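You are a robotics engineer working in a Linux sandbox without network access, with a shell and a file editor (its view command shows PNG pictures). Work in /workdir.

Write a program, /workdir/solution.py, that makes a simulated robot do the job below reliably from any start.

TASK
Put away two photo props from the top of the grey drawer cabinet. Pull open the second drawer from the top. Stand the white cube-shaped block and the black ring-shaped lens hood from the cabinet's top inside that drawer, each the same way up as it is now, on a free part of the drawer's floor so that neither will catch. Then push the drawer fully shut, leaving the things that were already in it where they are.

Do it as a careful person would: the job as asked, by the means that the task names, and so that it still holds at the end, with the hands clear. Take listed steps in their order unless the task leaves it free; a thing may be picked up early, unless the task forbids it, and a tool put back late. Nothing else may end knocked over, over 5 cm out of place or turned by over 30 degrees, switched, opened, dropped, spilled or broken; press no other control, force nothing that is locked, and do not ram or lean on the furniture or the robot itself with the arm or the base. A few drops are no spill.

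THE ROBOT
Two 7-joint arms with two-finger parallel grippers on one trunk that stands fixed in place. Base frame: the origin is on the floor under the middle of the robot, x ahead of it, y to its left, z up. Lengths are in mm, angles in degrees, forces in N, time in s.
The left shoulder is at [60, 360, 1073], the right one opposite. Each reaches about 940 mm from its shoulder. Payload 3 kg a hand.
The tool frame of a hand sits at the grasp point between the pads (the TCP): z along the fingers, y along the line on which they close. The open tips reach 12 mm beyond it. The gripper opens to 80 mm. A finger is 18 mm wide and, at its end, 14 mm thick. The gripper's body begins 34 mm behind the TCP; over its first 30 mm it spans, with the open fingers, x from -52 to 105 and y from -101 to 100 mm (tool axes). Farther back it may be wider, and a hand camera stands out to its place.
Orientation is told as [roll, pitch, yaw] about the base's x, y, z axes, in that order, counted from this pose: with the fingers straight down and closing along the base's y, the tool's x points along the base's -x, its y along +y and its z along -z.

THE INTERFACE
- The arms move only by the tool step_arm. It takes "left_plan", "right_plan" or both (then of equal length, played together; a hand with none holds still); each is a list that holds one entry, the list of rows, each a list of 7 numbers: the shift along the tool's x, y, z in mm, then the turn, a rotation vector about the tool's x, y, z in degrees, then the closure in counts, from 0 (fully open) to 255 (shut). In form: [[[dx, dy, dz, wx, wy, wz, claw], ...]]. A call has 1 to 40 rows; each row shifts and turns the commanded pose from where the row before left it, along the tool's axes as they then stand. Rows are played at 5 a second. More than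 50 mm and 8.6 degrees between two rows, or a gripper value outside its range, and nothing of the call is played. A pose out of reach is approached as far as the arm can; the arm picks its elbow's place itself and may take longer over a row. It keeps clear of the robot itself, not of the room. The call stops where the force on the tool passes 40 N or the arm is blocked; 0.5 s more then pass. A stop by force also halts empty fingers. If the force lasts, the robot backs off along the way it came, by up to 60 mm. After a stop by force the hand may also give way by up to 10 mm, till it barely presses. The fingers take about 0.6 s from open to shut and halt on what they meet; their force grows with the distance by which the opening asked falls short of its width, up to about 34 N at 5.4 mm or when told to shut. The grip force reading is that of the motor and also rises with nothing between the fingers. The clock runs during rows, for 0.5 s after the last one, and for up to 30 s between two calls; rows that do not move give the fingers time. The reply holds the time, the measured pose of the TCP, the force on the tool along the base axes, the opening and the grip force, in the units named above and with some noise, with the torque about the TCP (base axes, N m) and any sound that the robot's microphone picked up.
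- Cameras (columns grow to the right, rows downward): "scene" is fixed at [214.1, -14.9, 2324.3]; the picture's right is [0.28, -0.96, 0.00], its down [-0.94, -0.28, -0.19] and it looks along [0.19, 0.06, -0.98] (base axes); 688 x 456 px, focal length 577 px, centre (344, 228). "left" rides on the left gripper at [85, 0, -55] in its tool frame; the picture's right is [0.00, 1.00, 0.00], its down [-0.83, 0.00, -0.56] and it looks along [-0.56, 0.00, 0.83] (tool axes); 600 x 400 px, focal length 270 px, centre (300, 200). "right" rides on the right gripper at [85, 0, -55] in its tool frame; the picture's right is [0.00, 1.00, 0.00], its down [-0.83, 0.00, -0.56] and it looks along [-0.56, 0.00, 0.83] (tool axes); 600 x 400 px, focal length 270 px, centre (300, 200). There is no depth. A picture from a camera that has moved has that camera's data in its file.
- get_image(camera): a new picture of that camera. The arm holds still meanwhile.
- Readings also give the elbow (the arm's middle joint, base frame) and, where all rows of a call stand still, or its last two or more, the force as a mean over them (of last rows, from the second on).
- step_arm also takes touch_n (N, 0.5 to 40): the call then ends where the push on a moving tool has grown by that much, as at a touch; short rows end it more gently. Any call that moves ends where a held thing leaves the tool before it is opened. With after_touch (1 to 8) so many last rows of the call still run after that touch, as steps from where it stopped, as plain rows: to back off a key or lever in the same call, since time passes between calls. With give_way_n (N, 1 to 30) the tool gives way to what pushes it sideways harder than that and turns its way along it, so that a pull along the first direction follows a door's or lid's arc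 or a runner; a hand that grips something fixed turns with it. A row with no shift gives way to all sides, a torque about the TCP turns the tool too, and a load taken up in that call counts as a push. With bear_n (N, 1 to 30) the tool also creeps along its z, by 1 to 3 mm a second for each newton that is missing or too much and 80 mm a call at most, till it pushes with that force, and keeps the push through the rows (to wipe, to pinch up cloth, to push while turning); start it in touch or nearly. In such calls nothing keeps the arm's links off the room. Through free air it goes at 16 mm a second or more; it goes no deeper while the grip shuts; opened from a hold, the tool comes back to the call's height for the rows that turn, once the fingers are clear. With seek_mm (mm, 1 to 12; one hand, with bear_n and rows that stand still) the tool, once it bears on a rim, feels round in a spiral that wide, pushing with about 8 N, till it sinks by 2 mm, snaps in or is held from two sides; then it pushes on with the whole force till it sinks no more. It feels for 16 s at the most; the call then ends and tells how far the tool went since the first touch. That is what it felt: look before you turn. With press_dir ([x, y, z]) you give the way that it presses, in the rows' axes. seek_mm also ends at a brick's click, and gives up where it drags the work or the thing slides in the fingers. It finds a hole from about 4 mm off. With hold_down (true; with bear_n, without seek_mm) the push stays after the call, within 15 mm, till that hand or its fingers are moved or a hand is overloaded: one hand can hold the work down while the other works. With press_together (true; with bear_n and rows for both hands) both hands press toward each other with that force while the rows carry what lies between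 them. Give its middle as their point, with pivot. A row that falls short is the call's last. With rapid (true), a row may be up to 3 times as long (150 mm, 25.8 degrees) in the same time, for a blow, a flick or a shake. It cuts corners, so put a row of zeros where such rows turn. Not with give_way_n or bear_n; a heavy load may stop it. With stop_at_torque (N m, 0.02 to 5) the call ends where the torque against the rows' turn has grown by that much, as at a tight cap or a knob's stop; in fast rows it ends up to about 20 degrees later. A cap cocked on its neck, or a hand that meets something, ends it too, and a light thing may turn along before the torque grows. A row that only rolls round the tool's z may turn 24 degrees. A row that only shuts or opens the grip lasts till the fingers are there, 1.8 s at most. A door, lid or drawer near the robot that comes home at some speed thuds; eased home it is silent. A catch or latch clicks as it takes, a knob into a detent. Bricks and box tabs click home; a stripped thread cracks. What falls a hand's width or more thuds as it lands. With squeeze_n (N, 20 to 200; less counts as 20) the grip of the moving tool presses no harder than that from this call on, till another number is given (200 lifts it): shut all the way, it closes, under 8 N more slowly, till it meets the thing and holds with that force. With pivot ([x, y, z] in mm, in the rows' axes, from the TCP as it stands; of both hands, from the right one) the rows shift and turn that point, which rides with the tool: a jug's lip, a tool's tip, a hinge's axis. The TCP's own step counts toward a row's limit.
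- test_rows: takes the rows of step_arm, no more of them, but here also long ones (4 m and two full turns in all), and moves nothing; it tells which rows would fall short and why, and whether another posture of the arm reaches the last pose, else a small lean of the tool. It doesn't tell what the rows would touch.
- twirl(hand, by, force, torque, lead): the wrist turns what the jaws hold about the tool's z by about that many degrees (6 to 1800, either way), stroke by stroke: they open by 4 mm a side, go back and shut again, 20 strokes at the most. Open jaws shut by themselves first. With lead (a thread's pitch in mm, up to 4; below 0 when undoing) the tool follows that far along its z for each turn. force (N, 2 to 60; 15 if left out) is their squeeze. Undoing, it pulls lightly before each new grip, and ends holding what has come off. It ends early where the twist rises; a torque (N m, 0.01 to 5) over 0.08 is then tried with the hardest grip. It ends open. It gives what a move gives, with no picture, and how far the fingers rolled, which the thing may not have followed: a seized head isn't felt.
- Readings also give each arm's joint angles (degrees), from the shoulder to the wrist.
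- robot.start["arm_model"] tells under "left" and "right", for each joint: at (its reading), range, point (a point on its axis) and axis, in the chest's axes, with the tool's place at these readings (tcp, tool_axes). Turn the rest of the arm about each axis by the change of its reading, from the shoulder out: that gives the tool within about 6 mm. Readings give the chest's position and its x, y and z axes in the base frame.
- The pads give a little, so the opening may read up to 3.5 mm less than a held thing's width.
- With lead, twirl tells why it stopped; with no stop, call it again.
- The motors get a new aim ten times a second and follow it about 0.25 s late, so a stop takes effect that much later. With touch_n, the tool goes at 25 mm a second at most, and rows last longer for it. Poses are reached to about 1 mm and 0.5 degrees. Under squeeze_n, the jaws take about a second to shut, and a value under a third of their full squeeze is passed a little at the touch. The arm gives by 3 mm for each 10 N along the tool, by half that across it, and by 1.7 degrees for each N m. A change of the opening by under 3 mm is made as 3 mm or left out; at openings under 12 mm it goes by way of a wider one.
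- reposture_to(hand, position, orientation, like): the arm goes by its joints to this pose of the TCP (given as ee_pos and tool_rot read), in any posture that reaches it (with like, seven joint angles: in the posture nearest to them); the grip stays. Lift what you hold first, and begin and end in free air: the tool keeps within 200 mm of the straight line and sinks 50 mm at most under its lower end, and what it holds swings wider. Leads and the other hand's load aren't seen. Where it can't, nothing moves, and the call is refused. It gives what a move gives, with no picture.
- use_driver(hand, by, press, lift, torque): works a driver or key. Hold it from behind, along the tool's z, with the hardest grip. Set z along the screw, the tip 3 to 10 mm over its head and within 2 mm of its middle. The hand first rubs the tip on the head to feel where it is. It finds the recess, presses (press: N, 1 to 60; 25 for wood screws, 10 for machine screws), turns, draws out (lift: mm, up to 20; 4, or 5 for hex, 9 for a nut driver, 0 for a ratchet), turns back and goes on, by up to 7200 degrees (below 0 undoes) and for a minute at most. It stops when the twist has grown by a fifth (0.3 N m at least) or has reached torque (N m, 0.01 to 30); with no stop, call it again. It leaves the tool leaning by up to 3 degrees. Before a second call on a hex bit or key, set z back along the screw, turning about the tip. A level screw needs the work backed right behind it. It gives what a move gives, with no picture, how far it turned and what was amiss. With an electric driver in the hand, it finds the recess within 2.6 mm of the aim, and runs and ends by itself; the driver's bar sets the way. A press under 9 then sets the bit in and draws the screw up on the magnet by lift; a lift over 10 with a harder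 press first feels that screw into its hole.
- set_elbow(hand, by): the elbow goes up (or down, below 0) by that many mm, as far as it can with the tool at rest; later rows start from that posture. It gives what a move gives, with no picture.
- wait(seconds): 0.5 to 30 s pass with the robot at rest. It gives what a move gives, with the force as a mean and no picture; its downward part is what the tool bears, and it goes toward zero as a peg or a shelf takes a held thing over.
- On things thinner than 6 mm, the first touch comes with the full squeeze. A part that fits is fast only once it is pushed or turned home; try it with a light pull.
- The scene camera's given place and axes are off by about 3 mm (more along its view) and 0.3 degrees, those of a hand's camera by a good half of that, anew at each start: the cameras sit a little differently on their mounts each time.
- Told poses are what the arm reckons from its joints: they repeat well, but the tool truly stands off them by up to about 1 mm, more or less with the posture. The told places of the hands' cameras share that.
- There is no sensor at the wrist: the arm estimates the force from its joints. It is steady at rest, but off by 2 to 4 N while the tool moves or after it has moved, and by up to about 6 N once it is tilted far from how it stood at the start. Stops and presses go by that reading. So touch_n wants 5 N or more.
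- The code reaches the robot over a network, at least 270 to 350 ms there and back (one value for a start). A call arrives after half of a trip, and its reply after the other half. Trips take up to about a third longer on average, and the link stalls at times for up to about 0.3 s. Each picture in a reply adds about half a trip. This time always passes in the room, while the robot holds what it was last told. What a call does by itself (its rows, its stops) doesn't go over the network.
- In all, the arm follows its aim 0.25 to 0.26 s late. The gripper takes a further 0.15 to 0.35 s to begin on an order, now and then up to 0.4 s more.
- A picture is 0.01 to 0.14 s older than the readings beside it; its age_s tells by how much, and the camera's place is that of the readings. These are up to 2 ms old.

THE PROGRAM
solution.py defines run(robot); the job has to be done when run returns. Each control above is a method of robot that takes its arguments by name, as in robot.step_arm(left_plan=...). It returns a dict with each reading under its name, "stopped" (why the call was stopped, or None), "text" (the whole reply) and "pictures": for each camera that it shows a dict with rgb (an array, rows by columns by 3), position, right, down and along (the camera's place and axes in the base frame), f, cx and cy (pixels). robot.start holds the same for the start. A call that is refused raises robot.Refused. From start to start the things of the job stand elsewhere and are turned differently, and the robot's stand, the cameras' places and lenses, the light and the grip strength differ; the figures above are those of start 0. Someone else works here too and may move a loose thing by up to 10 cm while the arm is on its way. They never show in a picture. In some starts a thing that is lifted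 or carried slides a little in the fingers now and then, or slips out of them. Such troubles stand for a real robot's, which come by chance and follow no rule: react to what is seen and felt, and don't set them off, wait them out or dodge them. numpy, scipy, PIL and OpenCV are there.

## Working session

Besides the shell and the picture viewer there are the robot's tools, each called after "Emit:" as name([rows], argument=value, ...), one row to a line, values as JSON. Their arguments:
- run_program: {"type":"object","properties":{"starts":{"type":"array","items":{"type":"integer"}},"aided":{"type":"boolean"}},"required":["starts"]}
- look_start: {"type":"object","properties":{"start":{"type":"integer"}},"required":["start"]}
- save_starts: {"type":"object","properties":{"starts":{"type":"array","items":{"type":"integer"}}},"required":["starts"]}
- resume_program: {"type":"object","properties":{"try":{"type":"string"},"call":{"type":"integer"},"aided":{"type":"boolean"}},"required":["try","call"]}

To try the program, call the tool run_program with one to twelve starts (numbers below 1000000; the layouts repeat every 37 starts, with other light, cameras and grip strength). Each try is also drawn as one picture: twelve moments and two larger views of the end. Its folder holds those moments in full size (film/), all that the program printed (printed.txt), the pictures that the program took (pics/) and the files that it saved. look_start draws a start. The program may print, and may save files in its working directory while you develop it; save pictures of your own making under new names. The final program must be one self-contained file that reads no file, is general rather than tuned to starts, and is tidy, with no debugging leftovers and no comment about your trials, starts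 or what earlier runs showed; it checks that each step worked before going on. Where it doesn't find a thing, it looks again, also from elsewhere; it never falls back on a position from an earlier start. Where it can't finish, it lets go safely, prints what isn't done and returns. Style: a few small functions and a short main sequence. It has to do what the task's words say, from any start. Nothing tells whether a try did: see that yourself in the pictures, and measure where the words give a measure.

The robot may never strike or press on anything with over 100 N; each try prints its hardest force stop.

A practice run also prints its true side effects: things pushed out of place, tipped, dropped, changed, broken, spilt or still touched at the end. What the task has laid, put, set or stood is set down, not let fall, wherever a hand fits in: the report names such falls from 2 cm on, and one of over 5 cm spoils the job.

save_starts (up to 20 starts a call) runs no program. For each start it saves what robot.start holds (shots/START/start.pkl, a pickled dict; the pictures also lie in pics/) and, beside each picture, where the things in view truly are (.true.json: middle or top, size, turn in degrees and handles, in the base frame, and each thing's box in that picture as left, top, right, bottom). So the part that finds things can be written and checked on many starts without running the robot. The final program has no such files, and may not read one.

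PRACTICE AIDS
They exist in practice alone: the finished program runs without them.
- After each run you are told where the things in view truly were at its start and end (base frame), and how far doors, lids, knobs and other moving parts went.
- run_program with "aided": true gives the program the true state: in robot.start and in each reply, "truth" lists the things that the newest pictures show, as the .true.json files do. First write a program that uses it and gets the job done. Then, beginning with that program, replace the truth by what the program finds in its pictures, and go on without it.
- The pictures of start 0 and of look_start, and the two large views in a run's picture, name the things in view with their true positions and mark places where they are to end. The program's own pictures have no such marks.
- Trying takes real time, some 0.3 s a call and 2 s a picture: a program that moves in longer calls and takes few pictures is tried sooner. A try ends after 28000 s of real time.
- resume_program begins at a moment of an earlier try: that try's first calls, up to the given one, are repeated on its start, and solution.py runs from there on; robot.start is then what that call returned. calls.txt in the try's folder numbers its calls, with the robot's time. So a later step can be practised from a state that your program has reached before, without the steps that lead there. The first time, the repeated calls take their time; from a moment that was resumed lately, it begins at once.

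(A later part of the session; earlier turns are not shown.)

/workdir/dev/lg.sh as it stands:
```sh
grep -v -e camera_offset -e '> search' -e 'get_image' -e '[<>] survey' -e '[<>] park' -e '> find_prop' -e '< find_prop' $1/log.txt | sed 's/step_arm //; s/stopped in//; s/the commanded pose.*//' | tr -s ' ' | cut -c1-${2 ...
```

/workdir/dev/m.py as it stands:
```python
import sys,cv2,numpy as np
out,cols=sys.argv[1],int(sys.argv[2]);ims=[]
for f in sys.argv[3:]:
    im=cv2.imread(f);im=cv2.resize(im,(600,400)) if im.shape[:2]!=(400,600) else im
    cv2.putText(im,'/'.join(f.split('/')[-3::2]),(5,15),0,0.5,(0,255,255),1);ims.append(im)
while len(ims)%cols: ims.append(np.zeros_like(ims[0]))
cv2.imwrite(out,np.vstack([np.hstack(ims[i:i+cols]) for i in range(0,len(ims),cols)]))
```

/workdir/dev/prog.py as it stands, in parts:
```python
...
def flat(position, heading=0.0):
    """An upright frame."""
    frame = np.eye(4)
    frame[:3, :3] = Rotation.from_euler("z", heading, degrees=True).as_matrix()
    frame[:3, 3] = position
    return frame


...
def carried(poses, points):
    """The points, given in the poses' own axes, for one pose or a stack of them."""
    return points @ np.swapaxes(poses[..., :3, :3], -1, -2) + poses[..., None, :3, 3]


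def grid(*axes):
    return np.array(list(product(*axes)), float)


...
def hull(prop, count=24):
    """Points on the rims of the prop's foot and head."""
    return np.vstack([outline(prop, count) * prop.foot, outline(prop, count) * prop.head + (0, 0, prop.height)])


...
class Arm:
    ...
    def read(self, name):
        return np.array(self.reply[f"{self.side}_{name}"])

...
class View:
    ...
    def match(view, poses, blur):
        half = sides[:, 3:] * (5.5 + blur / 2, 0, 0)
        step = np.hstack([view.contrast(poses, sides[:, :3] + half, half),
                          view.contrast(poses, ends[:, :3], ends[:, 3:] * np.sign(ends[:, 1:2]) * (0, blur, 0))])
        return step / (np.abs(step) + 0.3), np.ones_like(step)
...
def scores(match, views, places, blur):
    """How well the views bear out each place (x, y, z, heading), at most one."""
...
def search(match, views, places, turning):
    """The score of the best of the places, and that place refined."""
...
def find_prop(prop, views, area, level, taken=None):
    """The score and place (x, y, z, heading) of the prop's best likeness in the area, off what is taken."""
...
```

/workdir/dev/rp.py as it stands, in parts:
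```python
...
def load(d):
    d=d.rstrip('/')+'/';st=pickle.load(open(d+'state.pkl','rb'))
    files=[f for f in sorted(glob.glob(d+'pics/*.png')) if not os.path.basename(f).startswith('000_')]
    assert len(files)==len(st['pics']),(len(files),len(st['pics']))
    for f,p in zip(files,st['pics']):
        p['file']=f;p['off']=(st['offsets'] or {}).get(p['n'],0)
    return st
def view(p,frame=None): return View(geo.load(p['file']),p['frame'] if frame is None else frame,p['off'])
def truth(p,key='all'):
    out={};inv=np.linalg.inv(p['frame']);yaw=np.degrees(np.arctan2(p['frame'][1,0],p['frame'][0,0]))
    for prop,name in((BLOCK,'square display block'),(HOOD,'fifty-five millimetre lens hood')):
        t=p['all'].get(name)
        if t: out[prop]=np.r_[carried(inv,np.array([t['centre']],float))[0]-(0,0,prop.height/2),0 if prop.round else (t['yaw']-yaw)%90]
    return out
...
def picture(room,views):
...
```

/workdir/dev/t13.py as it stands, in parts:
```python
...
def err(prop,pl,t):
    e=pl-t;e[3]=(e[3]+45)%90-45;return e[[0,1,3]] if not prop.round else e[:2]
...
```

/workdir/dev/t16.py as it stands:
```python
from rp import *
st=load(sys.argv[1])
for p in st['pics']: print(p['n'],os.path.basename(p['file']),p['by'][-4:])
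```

```bash
cd /workdir; for s in 2 8 11; do echo == $s; sh dev/lg.sh runs/016_start$s 190 | grep -B9 -A14 'left the tool' | grep -v -e '! ' -e '> look' -e '< search' | head -26; done; echo; sh dev/lg.sh runs/016_start13 190 | grep -B8 -A3 '! look_again'
```

```text
== 2
 < look_again [283.1 -7.2 870. 285. ] cpu 0.0
 #56 l 1 t 139.5 [283.4 -7.3 954. ] F [1.8, -1.8, 0.1] gap 79.9 0.0 q [ 19 62 -39 48 35 79 -40] 
 #57 l 11 {'touch_n': 7} t 142.5 [283.5 -7.2 899.7] F [-1.0, -2.4, 0.5] gap 79.9 0.1 q [ 20 64 -38 52 35 73 -41] 
 #58 l 2 t 144.7 [283.5 -7.1 899.7] F [-0.9, -1.5, -0.4] gap 68.3 32.2 q [ 19 64 -37 51 35 74 -41] 
 TRUE fifty-five m [283.8 -6.7 892. ] yaw 46.3 tilt 0
 < take pose[-0. 0. 29.7] cpu 0.1
 > set_down left lens hood pose[-0. 0. 29.7] [-174.2 62. 593. 40. ]
 #59 l 26 t 147.1 [166.1 10.2 933.1] F [1.4, -2.7, -0.9] gap 0.0 25.0 q [ 44 46 -48 88 37 63 -14] row 7 (left hand): the held thing left the tool; 
 TRUE fifty-five m [213.1 2.8 891. ] yaw 64.3 tilt 0
 > let_go left
 #60 l 2 t 149.0 [166.2 10.4 933.3] F [1.6, -2.3, -0.5] gap 79.9 0.0 q [ 44 46 -48 88 37 63 -14] 
 #61 l 4 {'touch_n': 10} t 151.1 [166.4 10.3 966.9] F [-0.5, -1.8, -0.6] gap 79.9 0.1 q [ 45 43 -50 87 35 66 -12] 
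 < let_go None cpu 0.0
 #62 l 12 t 154.7 [-105.1 265.4 1220.5] F [1.7, -2.4, 0.0] gap 79.9 0.1 q [ 60 -48 -28 133 -21 91 86] 
 #63 reposture_to l 0 t 155.8 [-105.8 265.3 1220.1] F [1.5, -2.2, 0.5] gap 79.9 0.2 q [ 56 -46 -26 133 -18 91 83] 
 #64 l 8 t 158.4 [-131.5 139.4 944.9] F [0.8, -1.6, 0.6] gap 79.9 0.0 q [ 77 -6 -53 143 12 47 60] 
 #66 l 5 t 161.4 [-131.9 -59.7 945.3] F [-0.1, -1.5, -1.2] gap 79.9 0.1 q [ 67 32 -44 101 41 66 51] 
 #68 l 10 t 165.4 [ -5.7 29.3 1280.6] F [0.8, -1.1, -0.8] gap 79.9 0.1 q [ 79 9 -62 83 -1 88 62] 
 #70 l 5 t 167.8 [ -6.9 210.1 1280.3] F [0.7, -1.5, 1.0] gap 79.9 0.1 q [ 75 -38 -41 113 -35 95 81] 
 #72 l 4 t 169.8 [-105. 265. 1220.1] F [0.7, -0.8, 0.3] gap 79.9 0.1 q [ 71 -53 -34 132 -26 95 92] 
 #73 reposture_to l 0 t 171.5 [-105.9 264.8 1220.3] F [-0.2, -2.1, -0.1] gap 79.9 0.2 q [ 48 -44 -20 133 -14 89 78] 
== 8
 #33 l 15 t 88.5 [ 48.8 74.7 987.4] F [-1.8, -1.7, 1.9] gap 79.9 0.0 q [ 60 25 -50 108 23 58 -72] 
 < look_again [ 49.4 71.7 870. 244.1] cpu 0.1
 #35 l 1 t 90.1 [ 49.3 72.2 978. ] F [0.1, -2.1, 1.3] gap 79.9 0.0 q [ 60 27 -50 108 24 57 -71] 
 #36 l 12 {'touch_n': 7} t 93.3 [ 49.1 72.4 922.7] F [-1.0, -2.3, 1.6] gap 79.9 0.0 q [ 58 32 -46 110 29 52 -74] 
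 #37 l 2 t 95.4 [ 48.9 72.4 922.9] F [-1.0, -2.3, 1.6] gap 70.4 41.5 q [ 58 31 -46 110 29 52 -74] 
 < take pose[-0.4 0. 52.9] cpu 0.2
 > set_down left white block pose[-0.4 0. 52.9] [-77.8 92. 593. 20. ]
 #38 l 28 t 99.7 [-55.4 88.3 956.7] F [-0.3, -0.7, 1.5] gap 19.6 0.0 q [ 93 34 -74 121 40 56 39] row 18 (left hand): the held thing left the tool; 
 TRUE handle [-399.8 -0.7 625. ] frame yaw 45.00
 TRUE square displ [ -2.4 157.7 653. ] yaw 84.0 tilt 80
 > let_go left
 #39 l 2 t 101.5 [-55.3 88.4 956.8] F [-0.2, -0.8, 2.2] gap 79.9 0.0 q [ 93 34 -74 121 40 56 39] 
 TRUE square displ [ 17.3 171.8 628. ] yaw 6.0 tilt 90
 #40 l 4 {'touch_n': 10} t 103.6 [-56.5 88.3 990.8] F [-0.5, -1.5, -0.2] gap 79.9 0.2 q [ 97 31 -79 120 36 59 41] 
 < let_go None cpu 0.0
 #41 l 9 t 106.2 [-103.1 315.1 1219.9] F [1.1, -0.9, -0.6] gap 79.9 0.0 q [ 137 56 -144 132 30 98 28] 
 #42 reposture_to l 0 t 110.8 [-103.8 314.7 1220.2] F [0.7, -2.7, 0.1] gap 79.9 0.0 q [ 48 -44 -21 133 -14 89 78] 
 #43 l 9 t 113.4 [-132.6 140.9 944. ] F [-1.5, -0.7, 0.7] gap 79.9 0.1 q [ 60 4 -34 134 22 50 56] 
 #45 l 6 t 115.8 [-132.8 -60.7 945.3] F [-0.6, -1.2, 0.0] gap 79.9 0.0 q [ 53 37 -28 88 34 68 58] 
 #47 l 10 t 119.1 [ -6.1 29.5 1280.7] F [-0.2, -0.2, 0.1] gap 79.9 0.1 q [ 56 18 -41 70 3 92 62] 
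 #49 l 5 t 122.1 [ -7. 208.8 1281.9] F [1.0, -1.1, 0.2] gap 79.9 0.0 q [ 64 -23 -37 107 -24 89 74] 
 #51 l 4 t 124.5 [-104.3 314.7 1219.4] F [-1.1, -0.3, 0.3] gap 79.9 0.0 q [ 60 -48 -28 133 -21 91 85] 
 #52 reposture_to l 0 t 126.4 [-104.1 314.7 1220.1] F [-1.0, -2.5, -0.2] gap 79.9 0.0 q [ 56 -46 -26 133 -19 90 83] 
== 11
 < look_again [ 53.3 114.6 870. -11.5] cpu 0.1
 #38 l 1 t 78.0 [ 46.4 115.8 979.2] F [0.9, -1.2, -1.5] gap 79.8 0.2 q [ 48 5 -28 131 -24 35 72] 
 #39 l 12 {'touch_n': 7} t 81.2 [ 45.9 115.7 924.3] F [0.8, -0.7, -1.7] gap 79.8 0.1 q [ 47 12 -28 132 -24 27 74] 
 #40 l 2 t 83.1 [ 45.9 115.8 924.4] F [0.8, -0.7, -1.7] gap 69.9 39.8 q [ 47 12 -28 132 -24 27 74] 
 TRUE square displ [ 50.4 114.6 905. ] yaw 79.0 tilt 0
 < take pose[-7.5 0. 54.4] cpu 0.1
 > set_down left white block pose[-7.5 0. 54.4] [-41.3 52. 593. 0. ]
 #41 l 16 t 85.9 [-77.5 52. 868.7] F [1.7, -0.7, 0.0] gap 15.0 0.1 q [ 58 24 -24 123 -20 34 98] row 10 (left hand): the held thing left the tool; 
 TRUE square displ [-192.9 19.9 633. ] yaw 46.0 tilt 98
 > let_go left
 #42 l 2 t 88.0 [-77.5 52.1 868.6] F [0.8, -0.9, -0.5] gap 79.5 0.1 q [ 58 24 -24 123 -20 34 98] 
 TRUE square displ [-192.9 18.4 632. ] yaw 46.0 tilt 96
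 #43 l 4 {'touch_n': 10} t 90.2 [-77. 52.2 902.6] F [2.0, -0.2, -2.9] gap 79.5 0.1 q [ 59 19 -24 123 -20 38 97] 
 < let_go None cpu 0.0
 #44 l 11 t 93.3 [ -56. 316.3 1220.6] F [1.5, 0.5, -2.2] gap 79.5 0.0 q [ 53 -45 -23 133 -16 90 80] 
 #45 reposture_to l 0 t 94.5 [ -54.6 316.5 1220.4] F [0.9, -0.5, -1.6] gap 79.5 0.0 q [ 49 -44 -21 133 -15 89 78] 
 #46 l 9 t 97.2 [-132.2 138.5 943.8] F [1.2, -0.8, -2.2] gap 79.5 0.1 q [ 64 2 -32 137 22 47 61] 
 #48 l 5 t 99.4 [-133.6 -59.9 944.8] F [0.9, 0.5, -1.1] gap 79.5 0.1 q [ 57 35 -28 91 34 65 62] 
 #50 l 10 t 102.6 [ -4.3 32.5 1280.8] F [1.5, -2.0, -2.3] gap 79.5 0.0 q [ 63 13 -41 75 -1 90 68] 
 #52 l 5 t 104.8 [ -9.1 209.3 1279.9] F [1.4, -1.1, -2.3] gap 79.5 0.1 q [ 66 -26 -33 110 -24 90 81] 
 #54 l 4 t 106.9 [ -54. 317. 1220.] F [1.2, -1.0, -1.9] gap 79.5 0.1 q [ 62 -49 -29 132 -22 92 86] 
 #55 reposture_to l 0 t 108.3 [ -54.8 316.4 1219.6] F [0.5, 0.6, -1.5] gap 79.5 0.1 q [ 48 -44 -20 133 -14 89 78] 

 < search (0.67,[ 133.8 -261.5 870. 17.7]) cpu 2.3
 < search (0.76,[143.2 -11.3 870. 0. ]) cpu 0.1
 > plan_move left right white block [ 133.8 -261.5 870. 17.7] lens hood
 < plan_move Plan(m=36.3 left tilt=38 place=[ 133.8 -261.5 870. 287.7] spot=[255. 30. 870. 287.7]) cpu 1.5
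 > take Plan(m=36.3 left tilt=38 place=[ 133.8 -261.5 870. 287.7] spot=[255. 30. 870. 287.7]) white block
 #33 l 16 t 78.4 [ 129.4 -248.4 991.8] F [2.2, 1.9, -1.1] gap 79.6 0.1 q [ 26 62 -13 48 26 35 -21] 
 > look_again left white block [ 133.8 -261.5 870. 287.7]
 < search (0.47,[ 136.8 -263.8 870. 15.6]) cpu 0.1
 ! look_again Trouble('it is no longer where it was seen')
 ! take Trouble('it is no longer where it was seen')
 > let_go left
 #35 l 2 t 80.3 [ 130.3 -248.8 991.8] F [1.5, 1.6, -3.0] gap 79.6 0.0 q [ 26 62 -13 48 26 34 -21] 
```

```bash
cd /workdir; cat > dev/carry.py <<'E'
import sys,re
for d in sys.argv[1:]:
    L=open(d+'/log.txt').read().split('\n');out=[]
    for i,l in enumerate(L):
        if '> set_down' in l:
            g0=[re.search(r'gap (\S+) (\S+)',x) for x in L[i-8:i]];g0=[g for g in g0 if g][-1]
            tilt=[re.search(r'tilt=(\S+)',x) for x in L[:i] if '> take' in x or '> pick_up' in x][-1].group(1)
            seg=[]
            for x in L[i+1:]:
                if re.match(r'\s*[<!] set_down',x):break
                seg.append(x)
            lv=float(l.split('[')[-1].split()[2]);hz=float(l.split('pose[')[1].split(']')[0].split()[2])
            s='%s t%s g%s/%s'%('B' if 'block' in l else 'H',tilt,g0.group(1),g0.group(2))
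            for x in seg:
                if 'left the tool' in x: s+=' SLIP(%s)'%re.search(r'row (\d+)',x).group(1)
                elif 'touch_n' in x: s+=' sag%.0f g%s'%(float(re.search(r't \S+ \[(.*?)\]',x).group(1).split()[2])-lv-hz,re.search(r'gap (\S+)',x).group(1))
            out.append(s)
    print(d[5:],' | '.join(out))
E
python dev/carry.py runs/010_start4 runs/011* runs/012* runs/016*
```

```text
Traceback (most recent call last):
  File "/workdir/dev/carry.py", line 12, in <module>
    lv=float(l.split('[')[-1].split()[2]);hz=float(l.split('pose[')[1].split(']')[0].split()[2])
ValueError: could not convert string to float: '29.9]'
```

```bash
cd /workdir; sed -i "s/lv=float(l.split('\[')\[-1\].split()\[2\])/lv=593 if ' 593. ' in l else 870/" dev/carry.py; python dev/carry.py runs/010_start4 runs/011* runs/012* runs/016*
```

```text
010_start4 B t-30 g70.6/20.9 sag-0 g70.5 | H t-10 g70.6/20.7 sag-1 g70.6
011_start0 B t0 g69.9/34.0 sag-0 g69.9
011_start12 B t0 g69.8/34.2 sag-0 g69.8
011_start20 B t20 g70.7/43.8 sag-1 g69.8
011_start25 
012_start0 B t0 g69.9/34.0 sag-0 g69.9 | H t10 g67.3/34.2 sag7 g65.0
012_start12 B t0 g69.8/33.9 sag-0 g69.8 | H t-46 g68.8/34.0 sag2 g68.8 | H t0 g69.8/33.8 sag-1 g69.8
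012_start20 B t20 g71.0/0.0 SLIP(1) | B t20 g69.8/43.5 SLIP(7)
012_start25 B t-46 g69.9/39.0 sag-0 g69.9 | B t-30 g69.9/39.1 sag-0 g69.9 | H t20 g68.7/38.3 sag-1 g68.7
016_start1 B t30 g69.8/38.9 sag0 g69.8 | B t0 g70.0/38.8 sag-0 g70.0 | H t-30 g68.0/39.4 sag-0 g68.0
016_start10 B t10 g70.0/39.2 sag-1 g70.0 | H t0 g70.5/38.7 sag-1 g70.5
016_start11 B t20 g69.9/39.8 SLIP(10)
016_start13 B t38 g69.9/40.1 sag2 g69.9 | B t10 g69.9/39.9 sag-1 g69.9 | H t0 g69.3/39.6 sag-1 g69.3
016_start2 B t0 g70.0/32.0 sag-0 g70.0 | H t0 g68.3/32.2 SLIP(7) | H t0 g70.4/32.0 sag-0 g70.4
016_start20 B t20 g69.8/43.9 sag-1 g69.8 | H t0 g70.8/43.6 sag5 g69.3
016_start3 B t30 g70.1/39.8 sag-0 g69.9 | H t-20 g69.9/40.3 sag-0 g69.9
016_start5 B t10 g70.0/35.0 sag-0 g70.0 | H t-20 g70.0/34.7 sag-0 g70.0
016_start6 B t0 g69.9/29.6 sag0 g69.9 | H t-30 g70.7/29.9 sag-1 g70.7
016_start7 B t-30 g70.0/26.1 sag0 g70.0 | H t0 g70.8/26.1 sag5 g69.2
016_start8 B t0 g70.4/41.5 SLIP(18)
016_start9 B t0 g69.9/29.1 sag-0 g69.9 | H t10 g70.2/28.8 sag-1 g70.2
```

```bash
cd /workdir; python - <<'E'
import json,cv2,numpy as np
t=json.load(open('shots/0/pics/000_scene.true.json'))
for x in (t['things'] if isinstance(t,dict) else t):
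    if 'block' in x['name'] or 'fifty-five millimetre lens' in x['name']: print(x)
ims=[]
for f in ['runs/012_start20/pics/079_left.png','runs/012_start20/pics/107_left.png','runs/011_start0/pics/048_left.png','runs/011_start0/pics/055_left.png']:
    im=cv2.imread(f).astype(np.float32).mean(2);l=np.log(im+5)
    h=cv2.GaussianBlur(l,(0,0),1.2)-cv2.GaussianBlur(l,(0,0),8)
    ims.append(np.clip(128+h*5000,0,255).astype(np.uint8))
cv2.imwrite('dev/o.png',np.vstack([np.hstack(ims[:2]),np.hstack(ims[2:])]))
E
```

```text
{'name': 'square display block', 'centre': [532.0, 247.0, 905.0], 'size': [70.0, 70.0, 70.0], 'yaw': -119.0, 'tilt': 0, 'foot_top_z': [870.0, 940.0], 'box': [259, 168, 300, 212]}
{'name': 'fifty-five millimetre lens hood', 'centre': [884.0, 344.0, 891.0], 'size': [77.0, 73.0, 42.0], 'yaw': 177.0, 'tilt': 0, 'foot_top_z': [870.0, 912.0], 'box': [272, 45, 301, 77]}
```

View /workdir/dev/o.png

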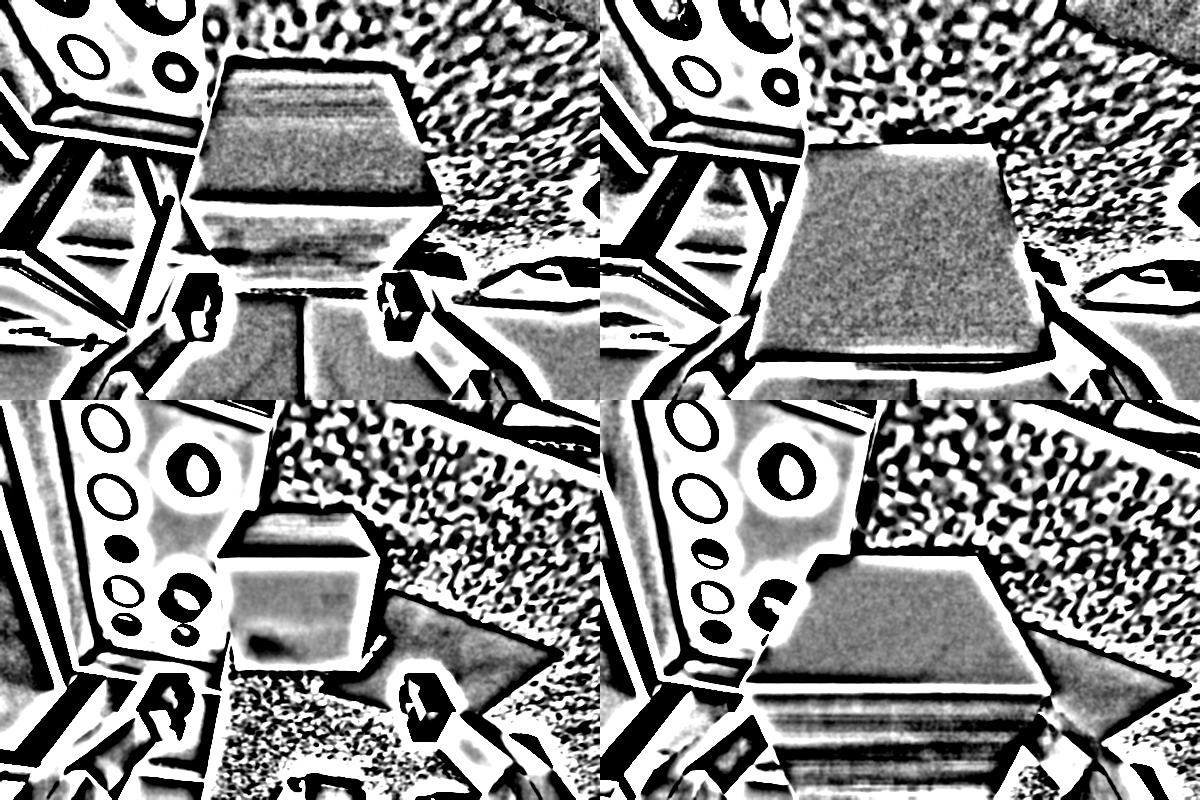

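```bash
cd /workdir; cat > dev/moved.py <<'E'
import sys,pickle,numpy as np
for d in sys.argv[1:]:
    st=pickle.load(open(d+'/state.pkl','rb'));last={};out=[]
    for p in st['pics']:
        if 'survey' not in p['by'] and 'take' not in p['by'] and 'find_cab' not in str(p['by']):continue
        T=p['truth'];T=T['things'] if isinstance(T,dict) else T
        inv=np.linalg.inv(p['frame'])
        for t in T:
            c=np.array(t['centre'],float);k=t['name']
            if 'drawer' in k or k in('pen','pencil','short spare divider'):continue
            if k in last and 8<np.linalg.norm(c-last[k])<130 : out.append('%s@%d %s'%(k[:20],p['n'],np.rint(c-last[k])))
            last[k]=c
    if out:print(d,out)
E
python dev/moved.py runs/011* runs/012* runs/016*; python dev/t16.py runs/016_start13 | grep take; cd runs/016_start13/pics; python ../../../dev/m.py /workdir/dev/o.png 2 $(cd /workdir; python dev/t16.py runs/016_start13 | grep take | cut -d' ' -f2)
```

```text
34 045_left.png ['take', 'g', 'look_again', 'look']
50 065_left.png ['take', 'g', 'look_again', 'look']
71 092_left.png ['take', 'g', 'look_again', 'look']
92 117_left.png ['take', 'g', 'look_again', 'look']Traceback (most recent call last):
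  File "/workdir/dev/moved.py", line 9, in <module>
    c=np.array(t['centre'],float);k=t['name']
               ~^^^^^^^^^^
KeyError: 'centre'
```

View /workdir/dev/o.png

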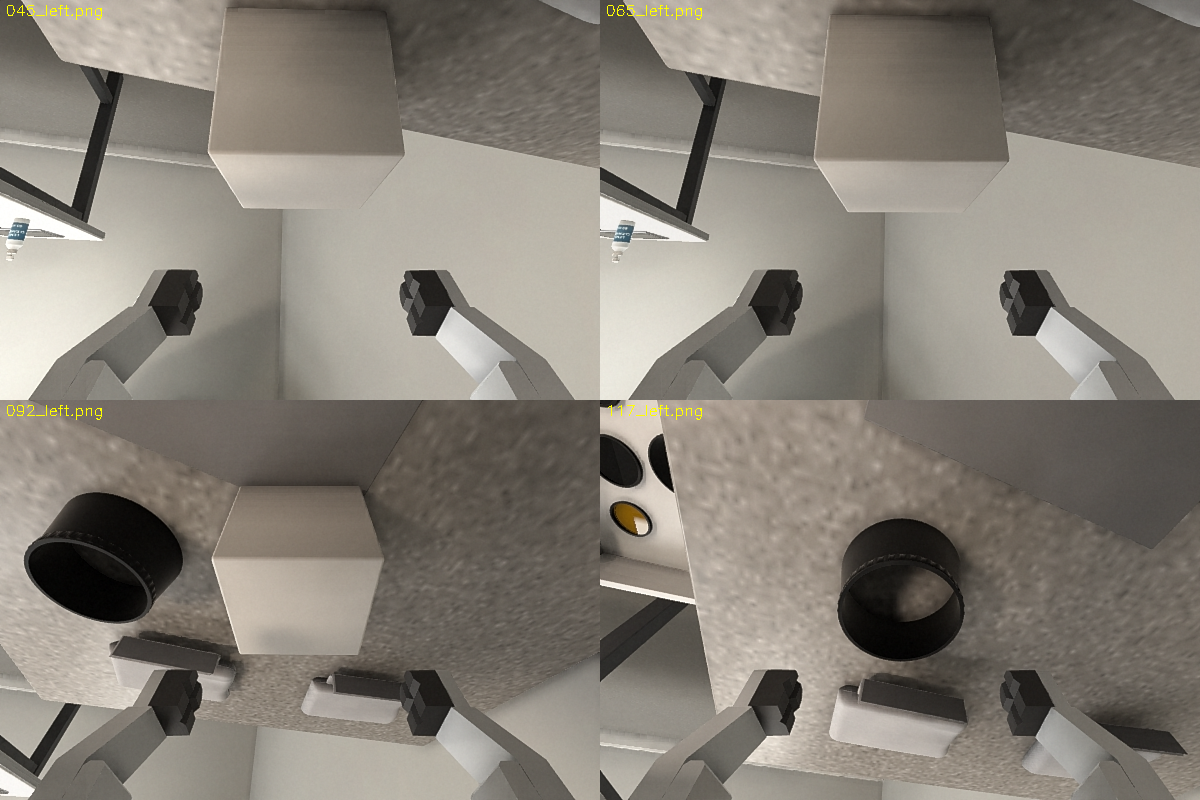

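```bash
cd /workdir; sed -i "s/            c=np.array(t\['centre'\],float)/            if 'centre' not in t: continue\n            c=np.array(t['centre'],float)/" dev/moved.py; python dev/moved.py runs/011* runs/012* runs/016*; cat > dev/t17.py <<'E'
from rp import *
from t13 import err
for d in sys.argv[1:]:
    st=load(d);out=[]
    for p in st['pics']:
        if 'look_again' in p['by']:
            v=view(p);T=truth(p);pic=geo.load(p['file']);inv=np.linalg.inv(p['frame'])
            tcp=v.eye+inv[:3,:3]@(np.array(pic['along'])*93.2+np.array(pic['down'])*39.8)-(0,0,65)
            prop=min(T,key=lambda k:np.linalg.norm(T[k][:3]-tcp));t=T[prop]
            sc,pl=find_prop(prop,[v],(t[0]-33,t[0]+37,t[1]-37,t[1]+33),t[2]);out.append('%s %s %.2f %s off%.1f'%(os.path.basename(p['file'])[:3],prop.name[0],sc,err(prop,pl,t),p['off']))
    print(d[5:],' | '.join(out))
E
python dev/t17.py runs/012* runs/016* | tr -s ' '
```

```text
runs/012_start20 ['square display block@68 [-7.  8.  0.]', 'fifty-two millimetre@91 [65. 53.  0.]', 'fifty-five millimetr@91 [10. 19.  0.]', 'sixty-seven millimet@91 [15. -4.  0.]']
runs/016_start11 ['sixty-seven millimet@47 [ 27. -61.   0.]', 'rear lens cap@49 [ 13. -14.   0.]']
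runs/016_start2 ['fifty-five millimetr@65 [-57. -42.   0.]']
012_start0 048 w 0.73 [ 0.3 -0.4 -0. ] off1.3 | 080 l 0.78 [-1.2 1.1] off1.3
012_start12 045 w 0.66 [-1.4 0.1 -0. ] off-0.7 | 077 l 0.68 [-0.7 0.3] off-0.6 | 107 l 0.77 [-0.4 0.9] off-0.6
012_start20 045 w 0.68 [ 0.7 -1.7 -1.7] off-0.0 | 072 w 0.68 [ 0.8 -0.7 0.4] off0.0 | 100 w 0.68 [ 2.1 -1. 0.6] off0.0
012_start25 045 w 0.86 [-0.7 1. 0.1] off0.8 | 077 w 0.85 [-0.9 -2.1 -0.6] off0.1 | 108 l 0.57 [-0.6 -1. ] off0.6
016_start1 045 w 0.58 [ 7.8 4.6 -0.2] off1.8 | 076 w 0.75 [ 0.8 -0.9 0.1] off0.1 | 102 l 0.56 [0.3 0.6] off0.1
016_start10 044 w 0.73 [-0.6 -2.2 0. ] off1.8 | 071 l 0.79 [-1.1 -1. ] off1.8
016_start11 048 w 0.77 [ 3.1 -0.1 0.4] off-0.6
016_start13 045 w 0.45 [ 2.1 -3.9 2.4] off-0.4 | 065 w 0.49 [ 1.5 -5.7 -0.6] off-0.4 | 092 w 0.64 [ 0.5 -2.7 -1.1] off-0.4 | 117 l 0.78 [-0.4 -1.3] off-0.4
016_start2 044 w 0.66 [-1.1 -0.5 -0.1] off1.1 | 072 l 0.79 [0. 0.2] off1.1 | 096 l 0.78 [-0.5 -0.6] off1.1
016_start20 044 w 0.66 [ 0.8 -1.5 0.2] off-0.0 | 071 l 0.73 [1.2 0.2] off-0.0
016_start3 045 w 0.64 [-1.6 -2. 0.1] off0.1 | 073 l 0.77 [-0.7 2. ] off0.0
016_start5 046 w 0.68 [ 1.2 -1.4 -0.2] off-0.1 | 073 l 0.73 [-0.3 -0.7] off-0.1
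016_start6 045 w 0.61 [0.2 1.3 0.8] off-0.9 | 073 l 0.70 [0.1 0.2] off-0.9
016_start7 045 w 0.84 [-2.3 -0.5 0.4] off0.0 | 073 l 0.55 [-0.6 -1.6] off-0.0
016_start8 045 w 0.65 [ 0. -0.3 1.9] off-1.7
016_start9 046 w 0.67 [-0.8 -0.5 1.1] off1.4 | 074 l 0.78 [ 0.3 -1. ] off1.5
```

```bash
cd /workdir; cat > dev/t18.py <<'E'
from rp import *
ims=[]
for a in sys.argv[1:]:
    d,n=a.split(':');st=load(d)
    p=[p for p in st['pics'] if os.path.basename(p['file']).startswith(n)][0]
    v=view(p);T=truth(p);pic=geo.load(p['file']);inv=np.linalg.inv(p['frame'])
    tcp=v.eye+inv[:3,:3]@(np.array(pic['along'])*93.2+np.array(pic['down'])*39.8)-(0,0,65)
    prop=min(T,key=lambda k:np.linalg.norm(T[k][:3]-tcp));t=T[prop]
    sc,pl=find_prop(prop,[v],(t[0]-33,t[0]+37,t[1]-37,t[1]+33),t[2])
    im=cv2.resize(cv2.imread(p['file']),None,fx=2,fy=2,interpolation=cv2.INTER_CUBIC)
    for q,c in((t,(0,255,0)),(pl,(0,0,255))):
        r=(carried(flat(q[:3],q[3]),hull(prop,8 if not prop.round else 24))-v.eye)@v.matrix;r=(r[:,:2]/r[:,2:]+.5)*2
        for x in r: cv2.circle(im,tuple(np.rint(x).astype(int).tolist()),3,c,1)
    print(a,sc,scores(hood_match if prop.round else block_match,[v],t[None],2.5),t,pl)
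    ims.append(im[:600,300:900])
cv2.imwrite('dev/o.png',np.hstack(ims))
E
python dev/t18.py runs/016_start1:045 runs/016_start13:065 runs/016_start7:073; sh dev/lg.sh runs/016_start1 | grep -A8 '> take' | head -12
```

```text
runs/016_start1:045 0.5798092470447969 [0.3] [  56.9 -175.   870.    16.1] [  64.7 -170.4  870.    15.9]
runs/016_start13:065 0.49375457196331807 [0.5] [ 136.3 -262.6  870.    16.2] [ 137.8 -268.3  870.    15.6]
runs/016_start7:073 0.5523884031507704 [0.5] [340.5 139.1 870.    0. ] [339.9 137.5 870.    0. ]
 > take_handle left 25
 #7 l 14 t 15.5 [-131.6 -0.9 685.2] F [-1.2, 2.8, 1.7] gap 79.9 0.0 q [ 78 64 -34 108 -65 40 69] 
 TRUE handle [ -1.4 1.7 625. ] frame yaw 44.88
 TRUE square displ [ 56.9 -175. 905. ] yaw 16.1 tilt 0
 TRUE fifty-five m [431.3 9.7 891. ] yaw 54.1 tilt 0
 #8 l 5 t 17.4 [-34.1 5.5 640. ] F [-0.6, 1.1, 1.9] gap 32.8 0.0 q [ 71 74 -38 102 -72 31 76] 
 #9 l 8 {'touch_n': 9} t 19.8 [ -0.2 0.4 625.6] F [-0.2, 1.5, 0.8] gap 32.8 0.0 q [ 66 77 -38 96 -72 30 74] 
 #10 l 2 t 21.5 [ -0.9 0.3 624.6] F [-1.4, 0.8, 0.8] gap 11.9 38.9 q [ 66 77 -38 96 -72 30 74] 
 < take_handle None cpu 0.0
--
 > take Plan(m=103.6 right tilt=30 place=[ 56.8 -177.1 870. 16.6] spot=[ 80. 5. 870. 16.6]) white block
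 #33 r 18 t 83.2 [ 44.6 -179.5 988.3] F [-0.2, 0.4, -0.4] gap 79.9 0.1 q [ 22 51 8 62 16 44 -45] 
```

View /workdir/dev/o.png

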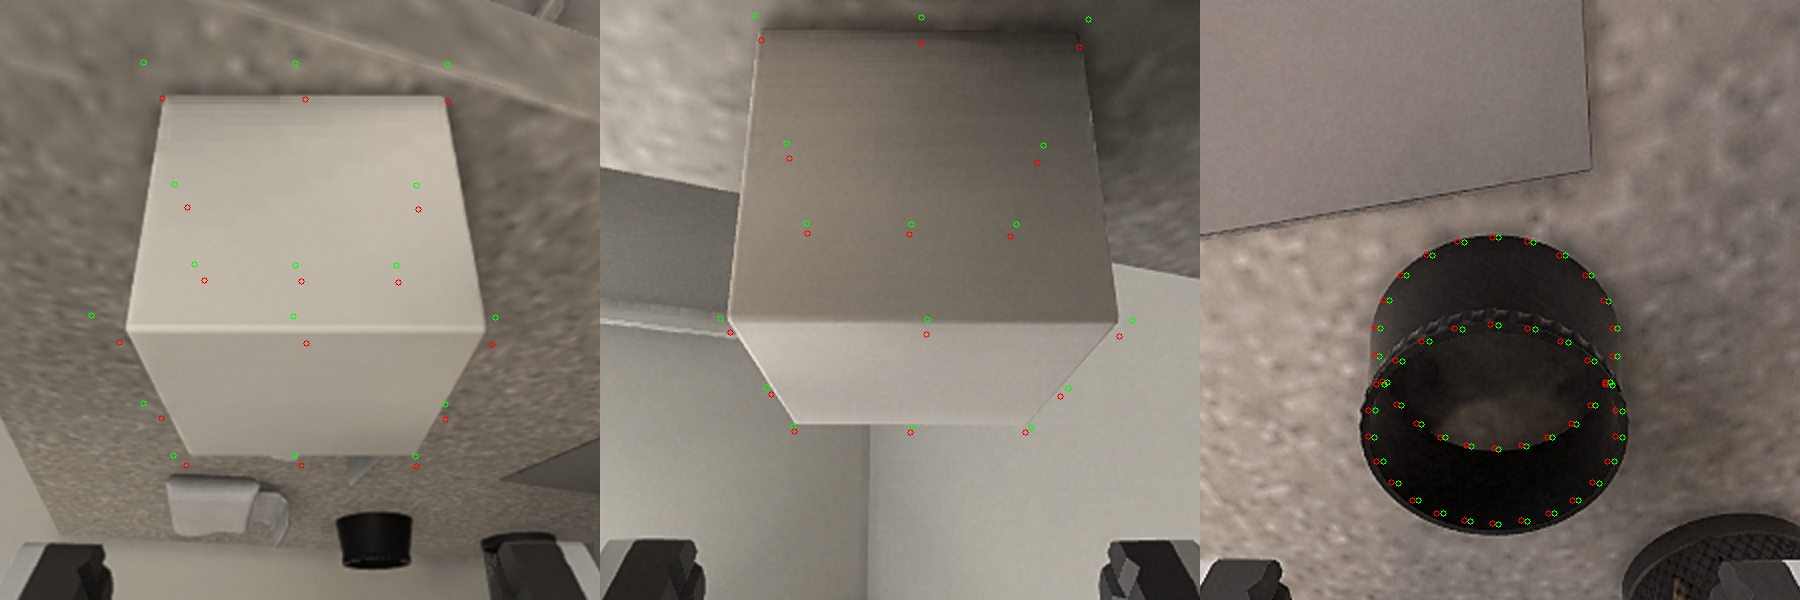

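```bash
cd /workdir; python - <<'E'
import cv2,numpy as np,json
ims=[]
for f in ['runs/016_start13/pics/045_left','runs/016_start1/pics/045_right','shots/3/pics/000_left','shots/9/pics/000_right']:
    im=cv2.imread(f+'.png');j=json.load(open(f+'.json'));print({k:j[k] for k in j if k in('f','cx','cy')} or j.keys())
    F=j['f'];cx=j['cx'];cy=j['cy']
    # plane at depth 100: right 30..70, down 20..60, 10 px/mm
    r,d=np.meshgrid(np.arange(30,70,.1)+.05,np.arange(18,58,.1)+.05)
    row=[]
    for s in(-1,1):
        w=cv2.remap(im,(s*r*F/100+cx-.5).astype('f4'),(d*F/100+cy-.5).astype('f4'),cv2.INTER_CUBIC)
        w=(255*(w/255.)**.6).astype(np.uint8)
        for k in range(0,400,50): w[::4,k]=(0,255,255);w[(k+20)%400,::4]=(0,255,255)
        row.append(w)
    ims.append(np.vstack(row))
cv2.imwrite('dev/o.png',np.hstack(ims))
E
```

```text
{'f': 269.5, 'cx': 300.0, 'cy': 200.0}
{'f': 269.5, 'cx': 300.0, 'cy': 200.0}
{'f': 269.5, 'cx': 300.0, 'cy': 200.0}
{'f': 269.5, 'cx': 300.0, 'cy': 200.0}
```

View /workdir/dev/o.png

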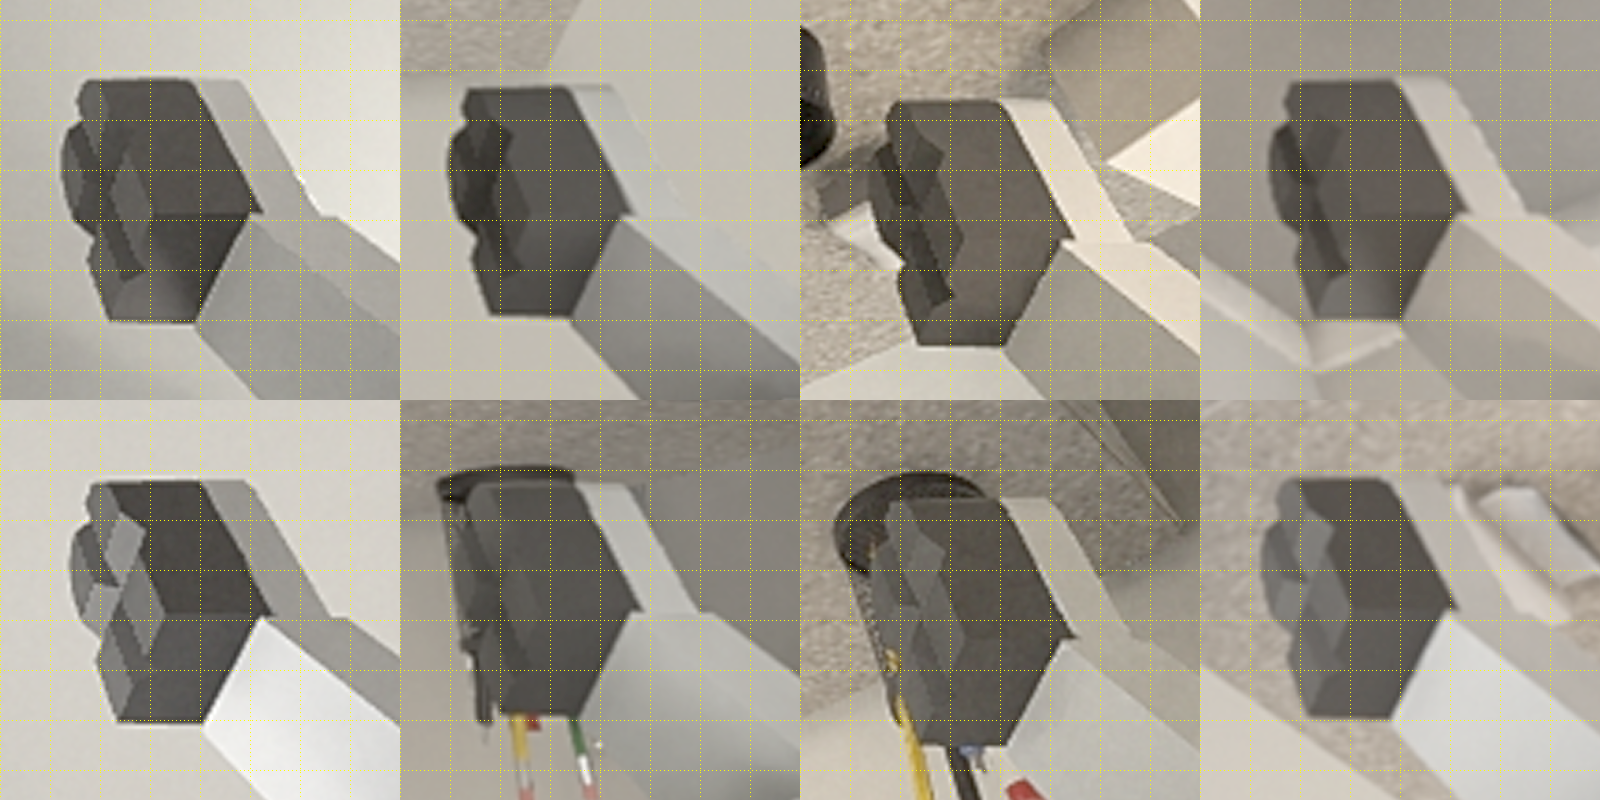

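```bash
cd /workdir; cat > dev/t19.py <<'E'
from rp import *
PAD=np.array([(40,26),(49.9,26),(56.3,38.5),(49.9,50.2),(41.5,50.2)])*.93
def off(picture,PAD=PAD):
    grey = np.log(cv2.GaussianBlur(picture["rgb"].mean(2).astype(np.float32), (0, 0), 1) + 8)
    sides = np.diff(PAD, axis=0)
    outward = sides[:, ::-1] * (1, -1) / np.linalg.norm(sides, axis=1, keepdims=True)
    edge = np.linspace(PAD[:-1], PAD[1:], 8)[1:-1]
    offset = np.zeros(3)
    for step,reach in ((1,1.0), (0.15,0.5)):
        tries = offset + grid(*[np.arange(-7, 8) * step] * 3)
        both = np.stack([edge + reach * outward, edge - reach * outward]).reshape(2, -1, 2)
        rays = (np.hstack([both, both * (-1, 1)])[:, None] - tries[:, None, :2]) / (93 - tries[:, None, 2:])
        pixels = (rays * picture["f"] + (picture["cx"] - 0.5, picture["cy"] - 0.5)).astype(np.float32)
        outer, inner = (cv2.remap(grey, each, None, cv2.INTER_LINEAR) for each in pixels)
        s=np.tanh(outer - inner).mean(1)
        offset = tries[s.argmax()]
    return np.r_[offset,s.max()]
if __name__=='__main__':
    np.set_printoptions(precision=2)
    A=np.array([off(geo.load(f)) for f in sorted(glob.glob('shots/*/pics/000_[lr]*t.png'))]);print(len(A),A.mean(0),A.std(0),A.min(0),A.max(0))
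    for d in sorted(glob.glob('runs/016*')):
        B=np.array([off(geo.load(f)) for f in sorted(glob.glob(d+'/pics/*_left.png'))]);m=np.median(B,0)
        print(d,m,'first',B[0]-m,'maxdev',np.abs(B-m).max(0))
E
time python dev/t19.py
```

```text
52 [ 0.21 -0.82  2.29  0.65] [1.16 0.93 2.48 0.05] [-2.3  -2.6  -5.3   0.53] [2.85 1.15 6.55 0.73]
runs/016_start1 [ 0.15 -0.55  4.3   0.62] first [ 0.    0.   -0.15  0.09] maxdev [0.15 0.1  0.15 0.12]
runs/016_start10 [ 1.85 -2.6   2.7   0.55] first [ 0.    0.    0.   -0.03] maxdev [0.15 0.3  0.25 0.1 ]
runs/016_start11 [-0.55 -0.45 -0.3   0.68] first [0.   0.   0.15 0.03] maxdev [0.15 0.1  0.25 0.11]
runs/016_start13 [-0.45  0.    0.    0.66] first [0. 0. 0. 0.] maxdev [0.   0.15 0.45 0.12]
runs/016_start2 [ 1.15 -1.15  3.15  0.64] first [0.   0.   0.   0.06] maxdev [0.   0.   0.1  0.17]
runs/016_start20 [0.   0.15 4.3  0.63] first [0.   0.   0.15 0.01] maxdev [0.   0.   0.15 0.1 ]
runs/016_start3 [ 0.   -1.85  0.85  0.66] first [ 0.    0.    0.   -0.07] maxdev [0.   0.15 0.15 0.14]
runs/016_start5 [-0.15 -0.85  3.15  0.61] first [ 0.   -0.15  0.   -0.03] maxdev [0.   0.15 0.15 0.13]
runs/016_start6 [-1.   -0.45  0.7   0.62] first [ 0.   -0.25 -0.25 -0.09] maxdev [0.   0.25 0.45 0.2 ]
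runs/016_start7 [ 0.   -1.85  6.    0.58] first [0.   0.   0.15 0.01] maxdev [0.15 0.15 0.3  0.13]
runs/016_start8 [-1.85 -1.45  4.1   0.59] first [0.   0.   0.   0.06] maxdev [0.   0.1  0.2  0.14]
runs/016_start9 [ 1.55 -1.    2.45  0.65] first [0.   0.   0.1  0.07] maxdev [0.1  0.15 0.15 0.15]
real	0m8.937s
user	0m8.440s
sys	0m0.879s
```

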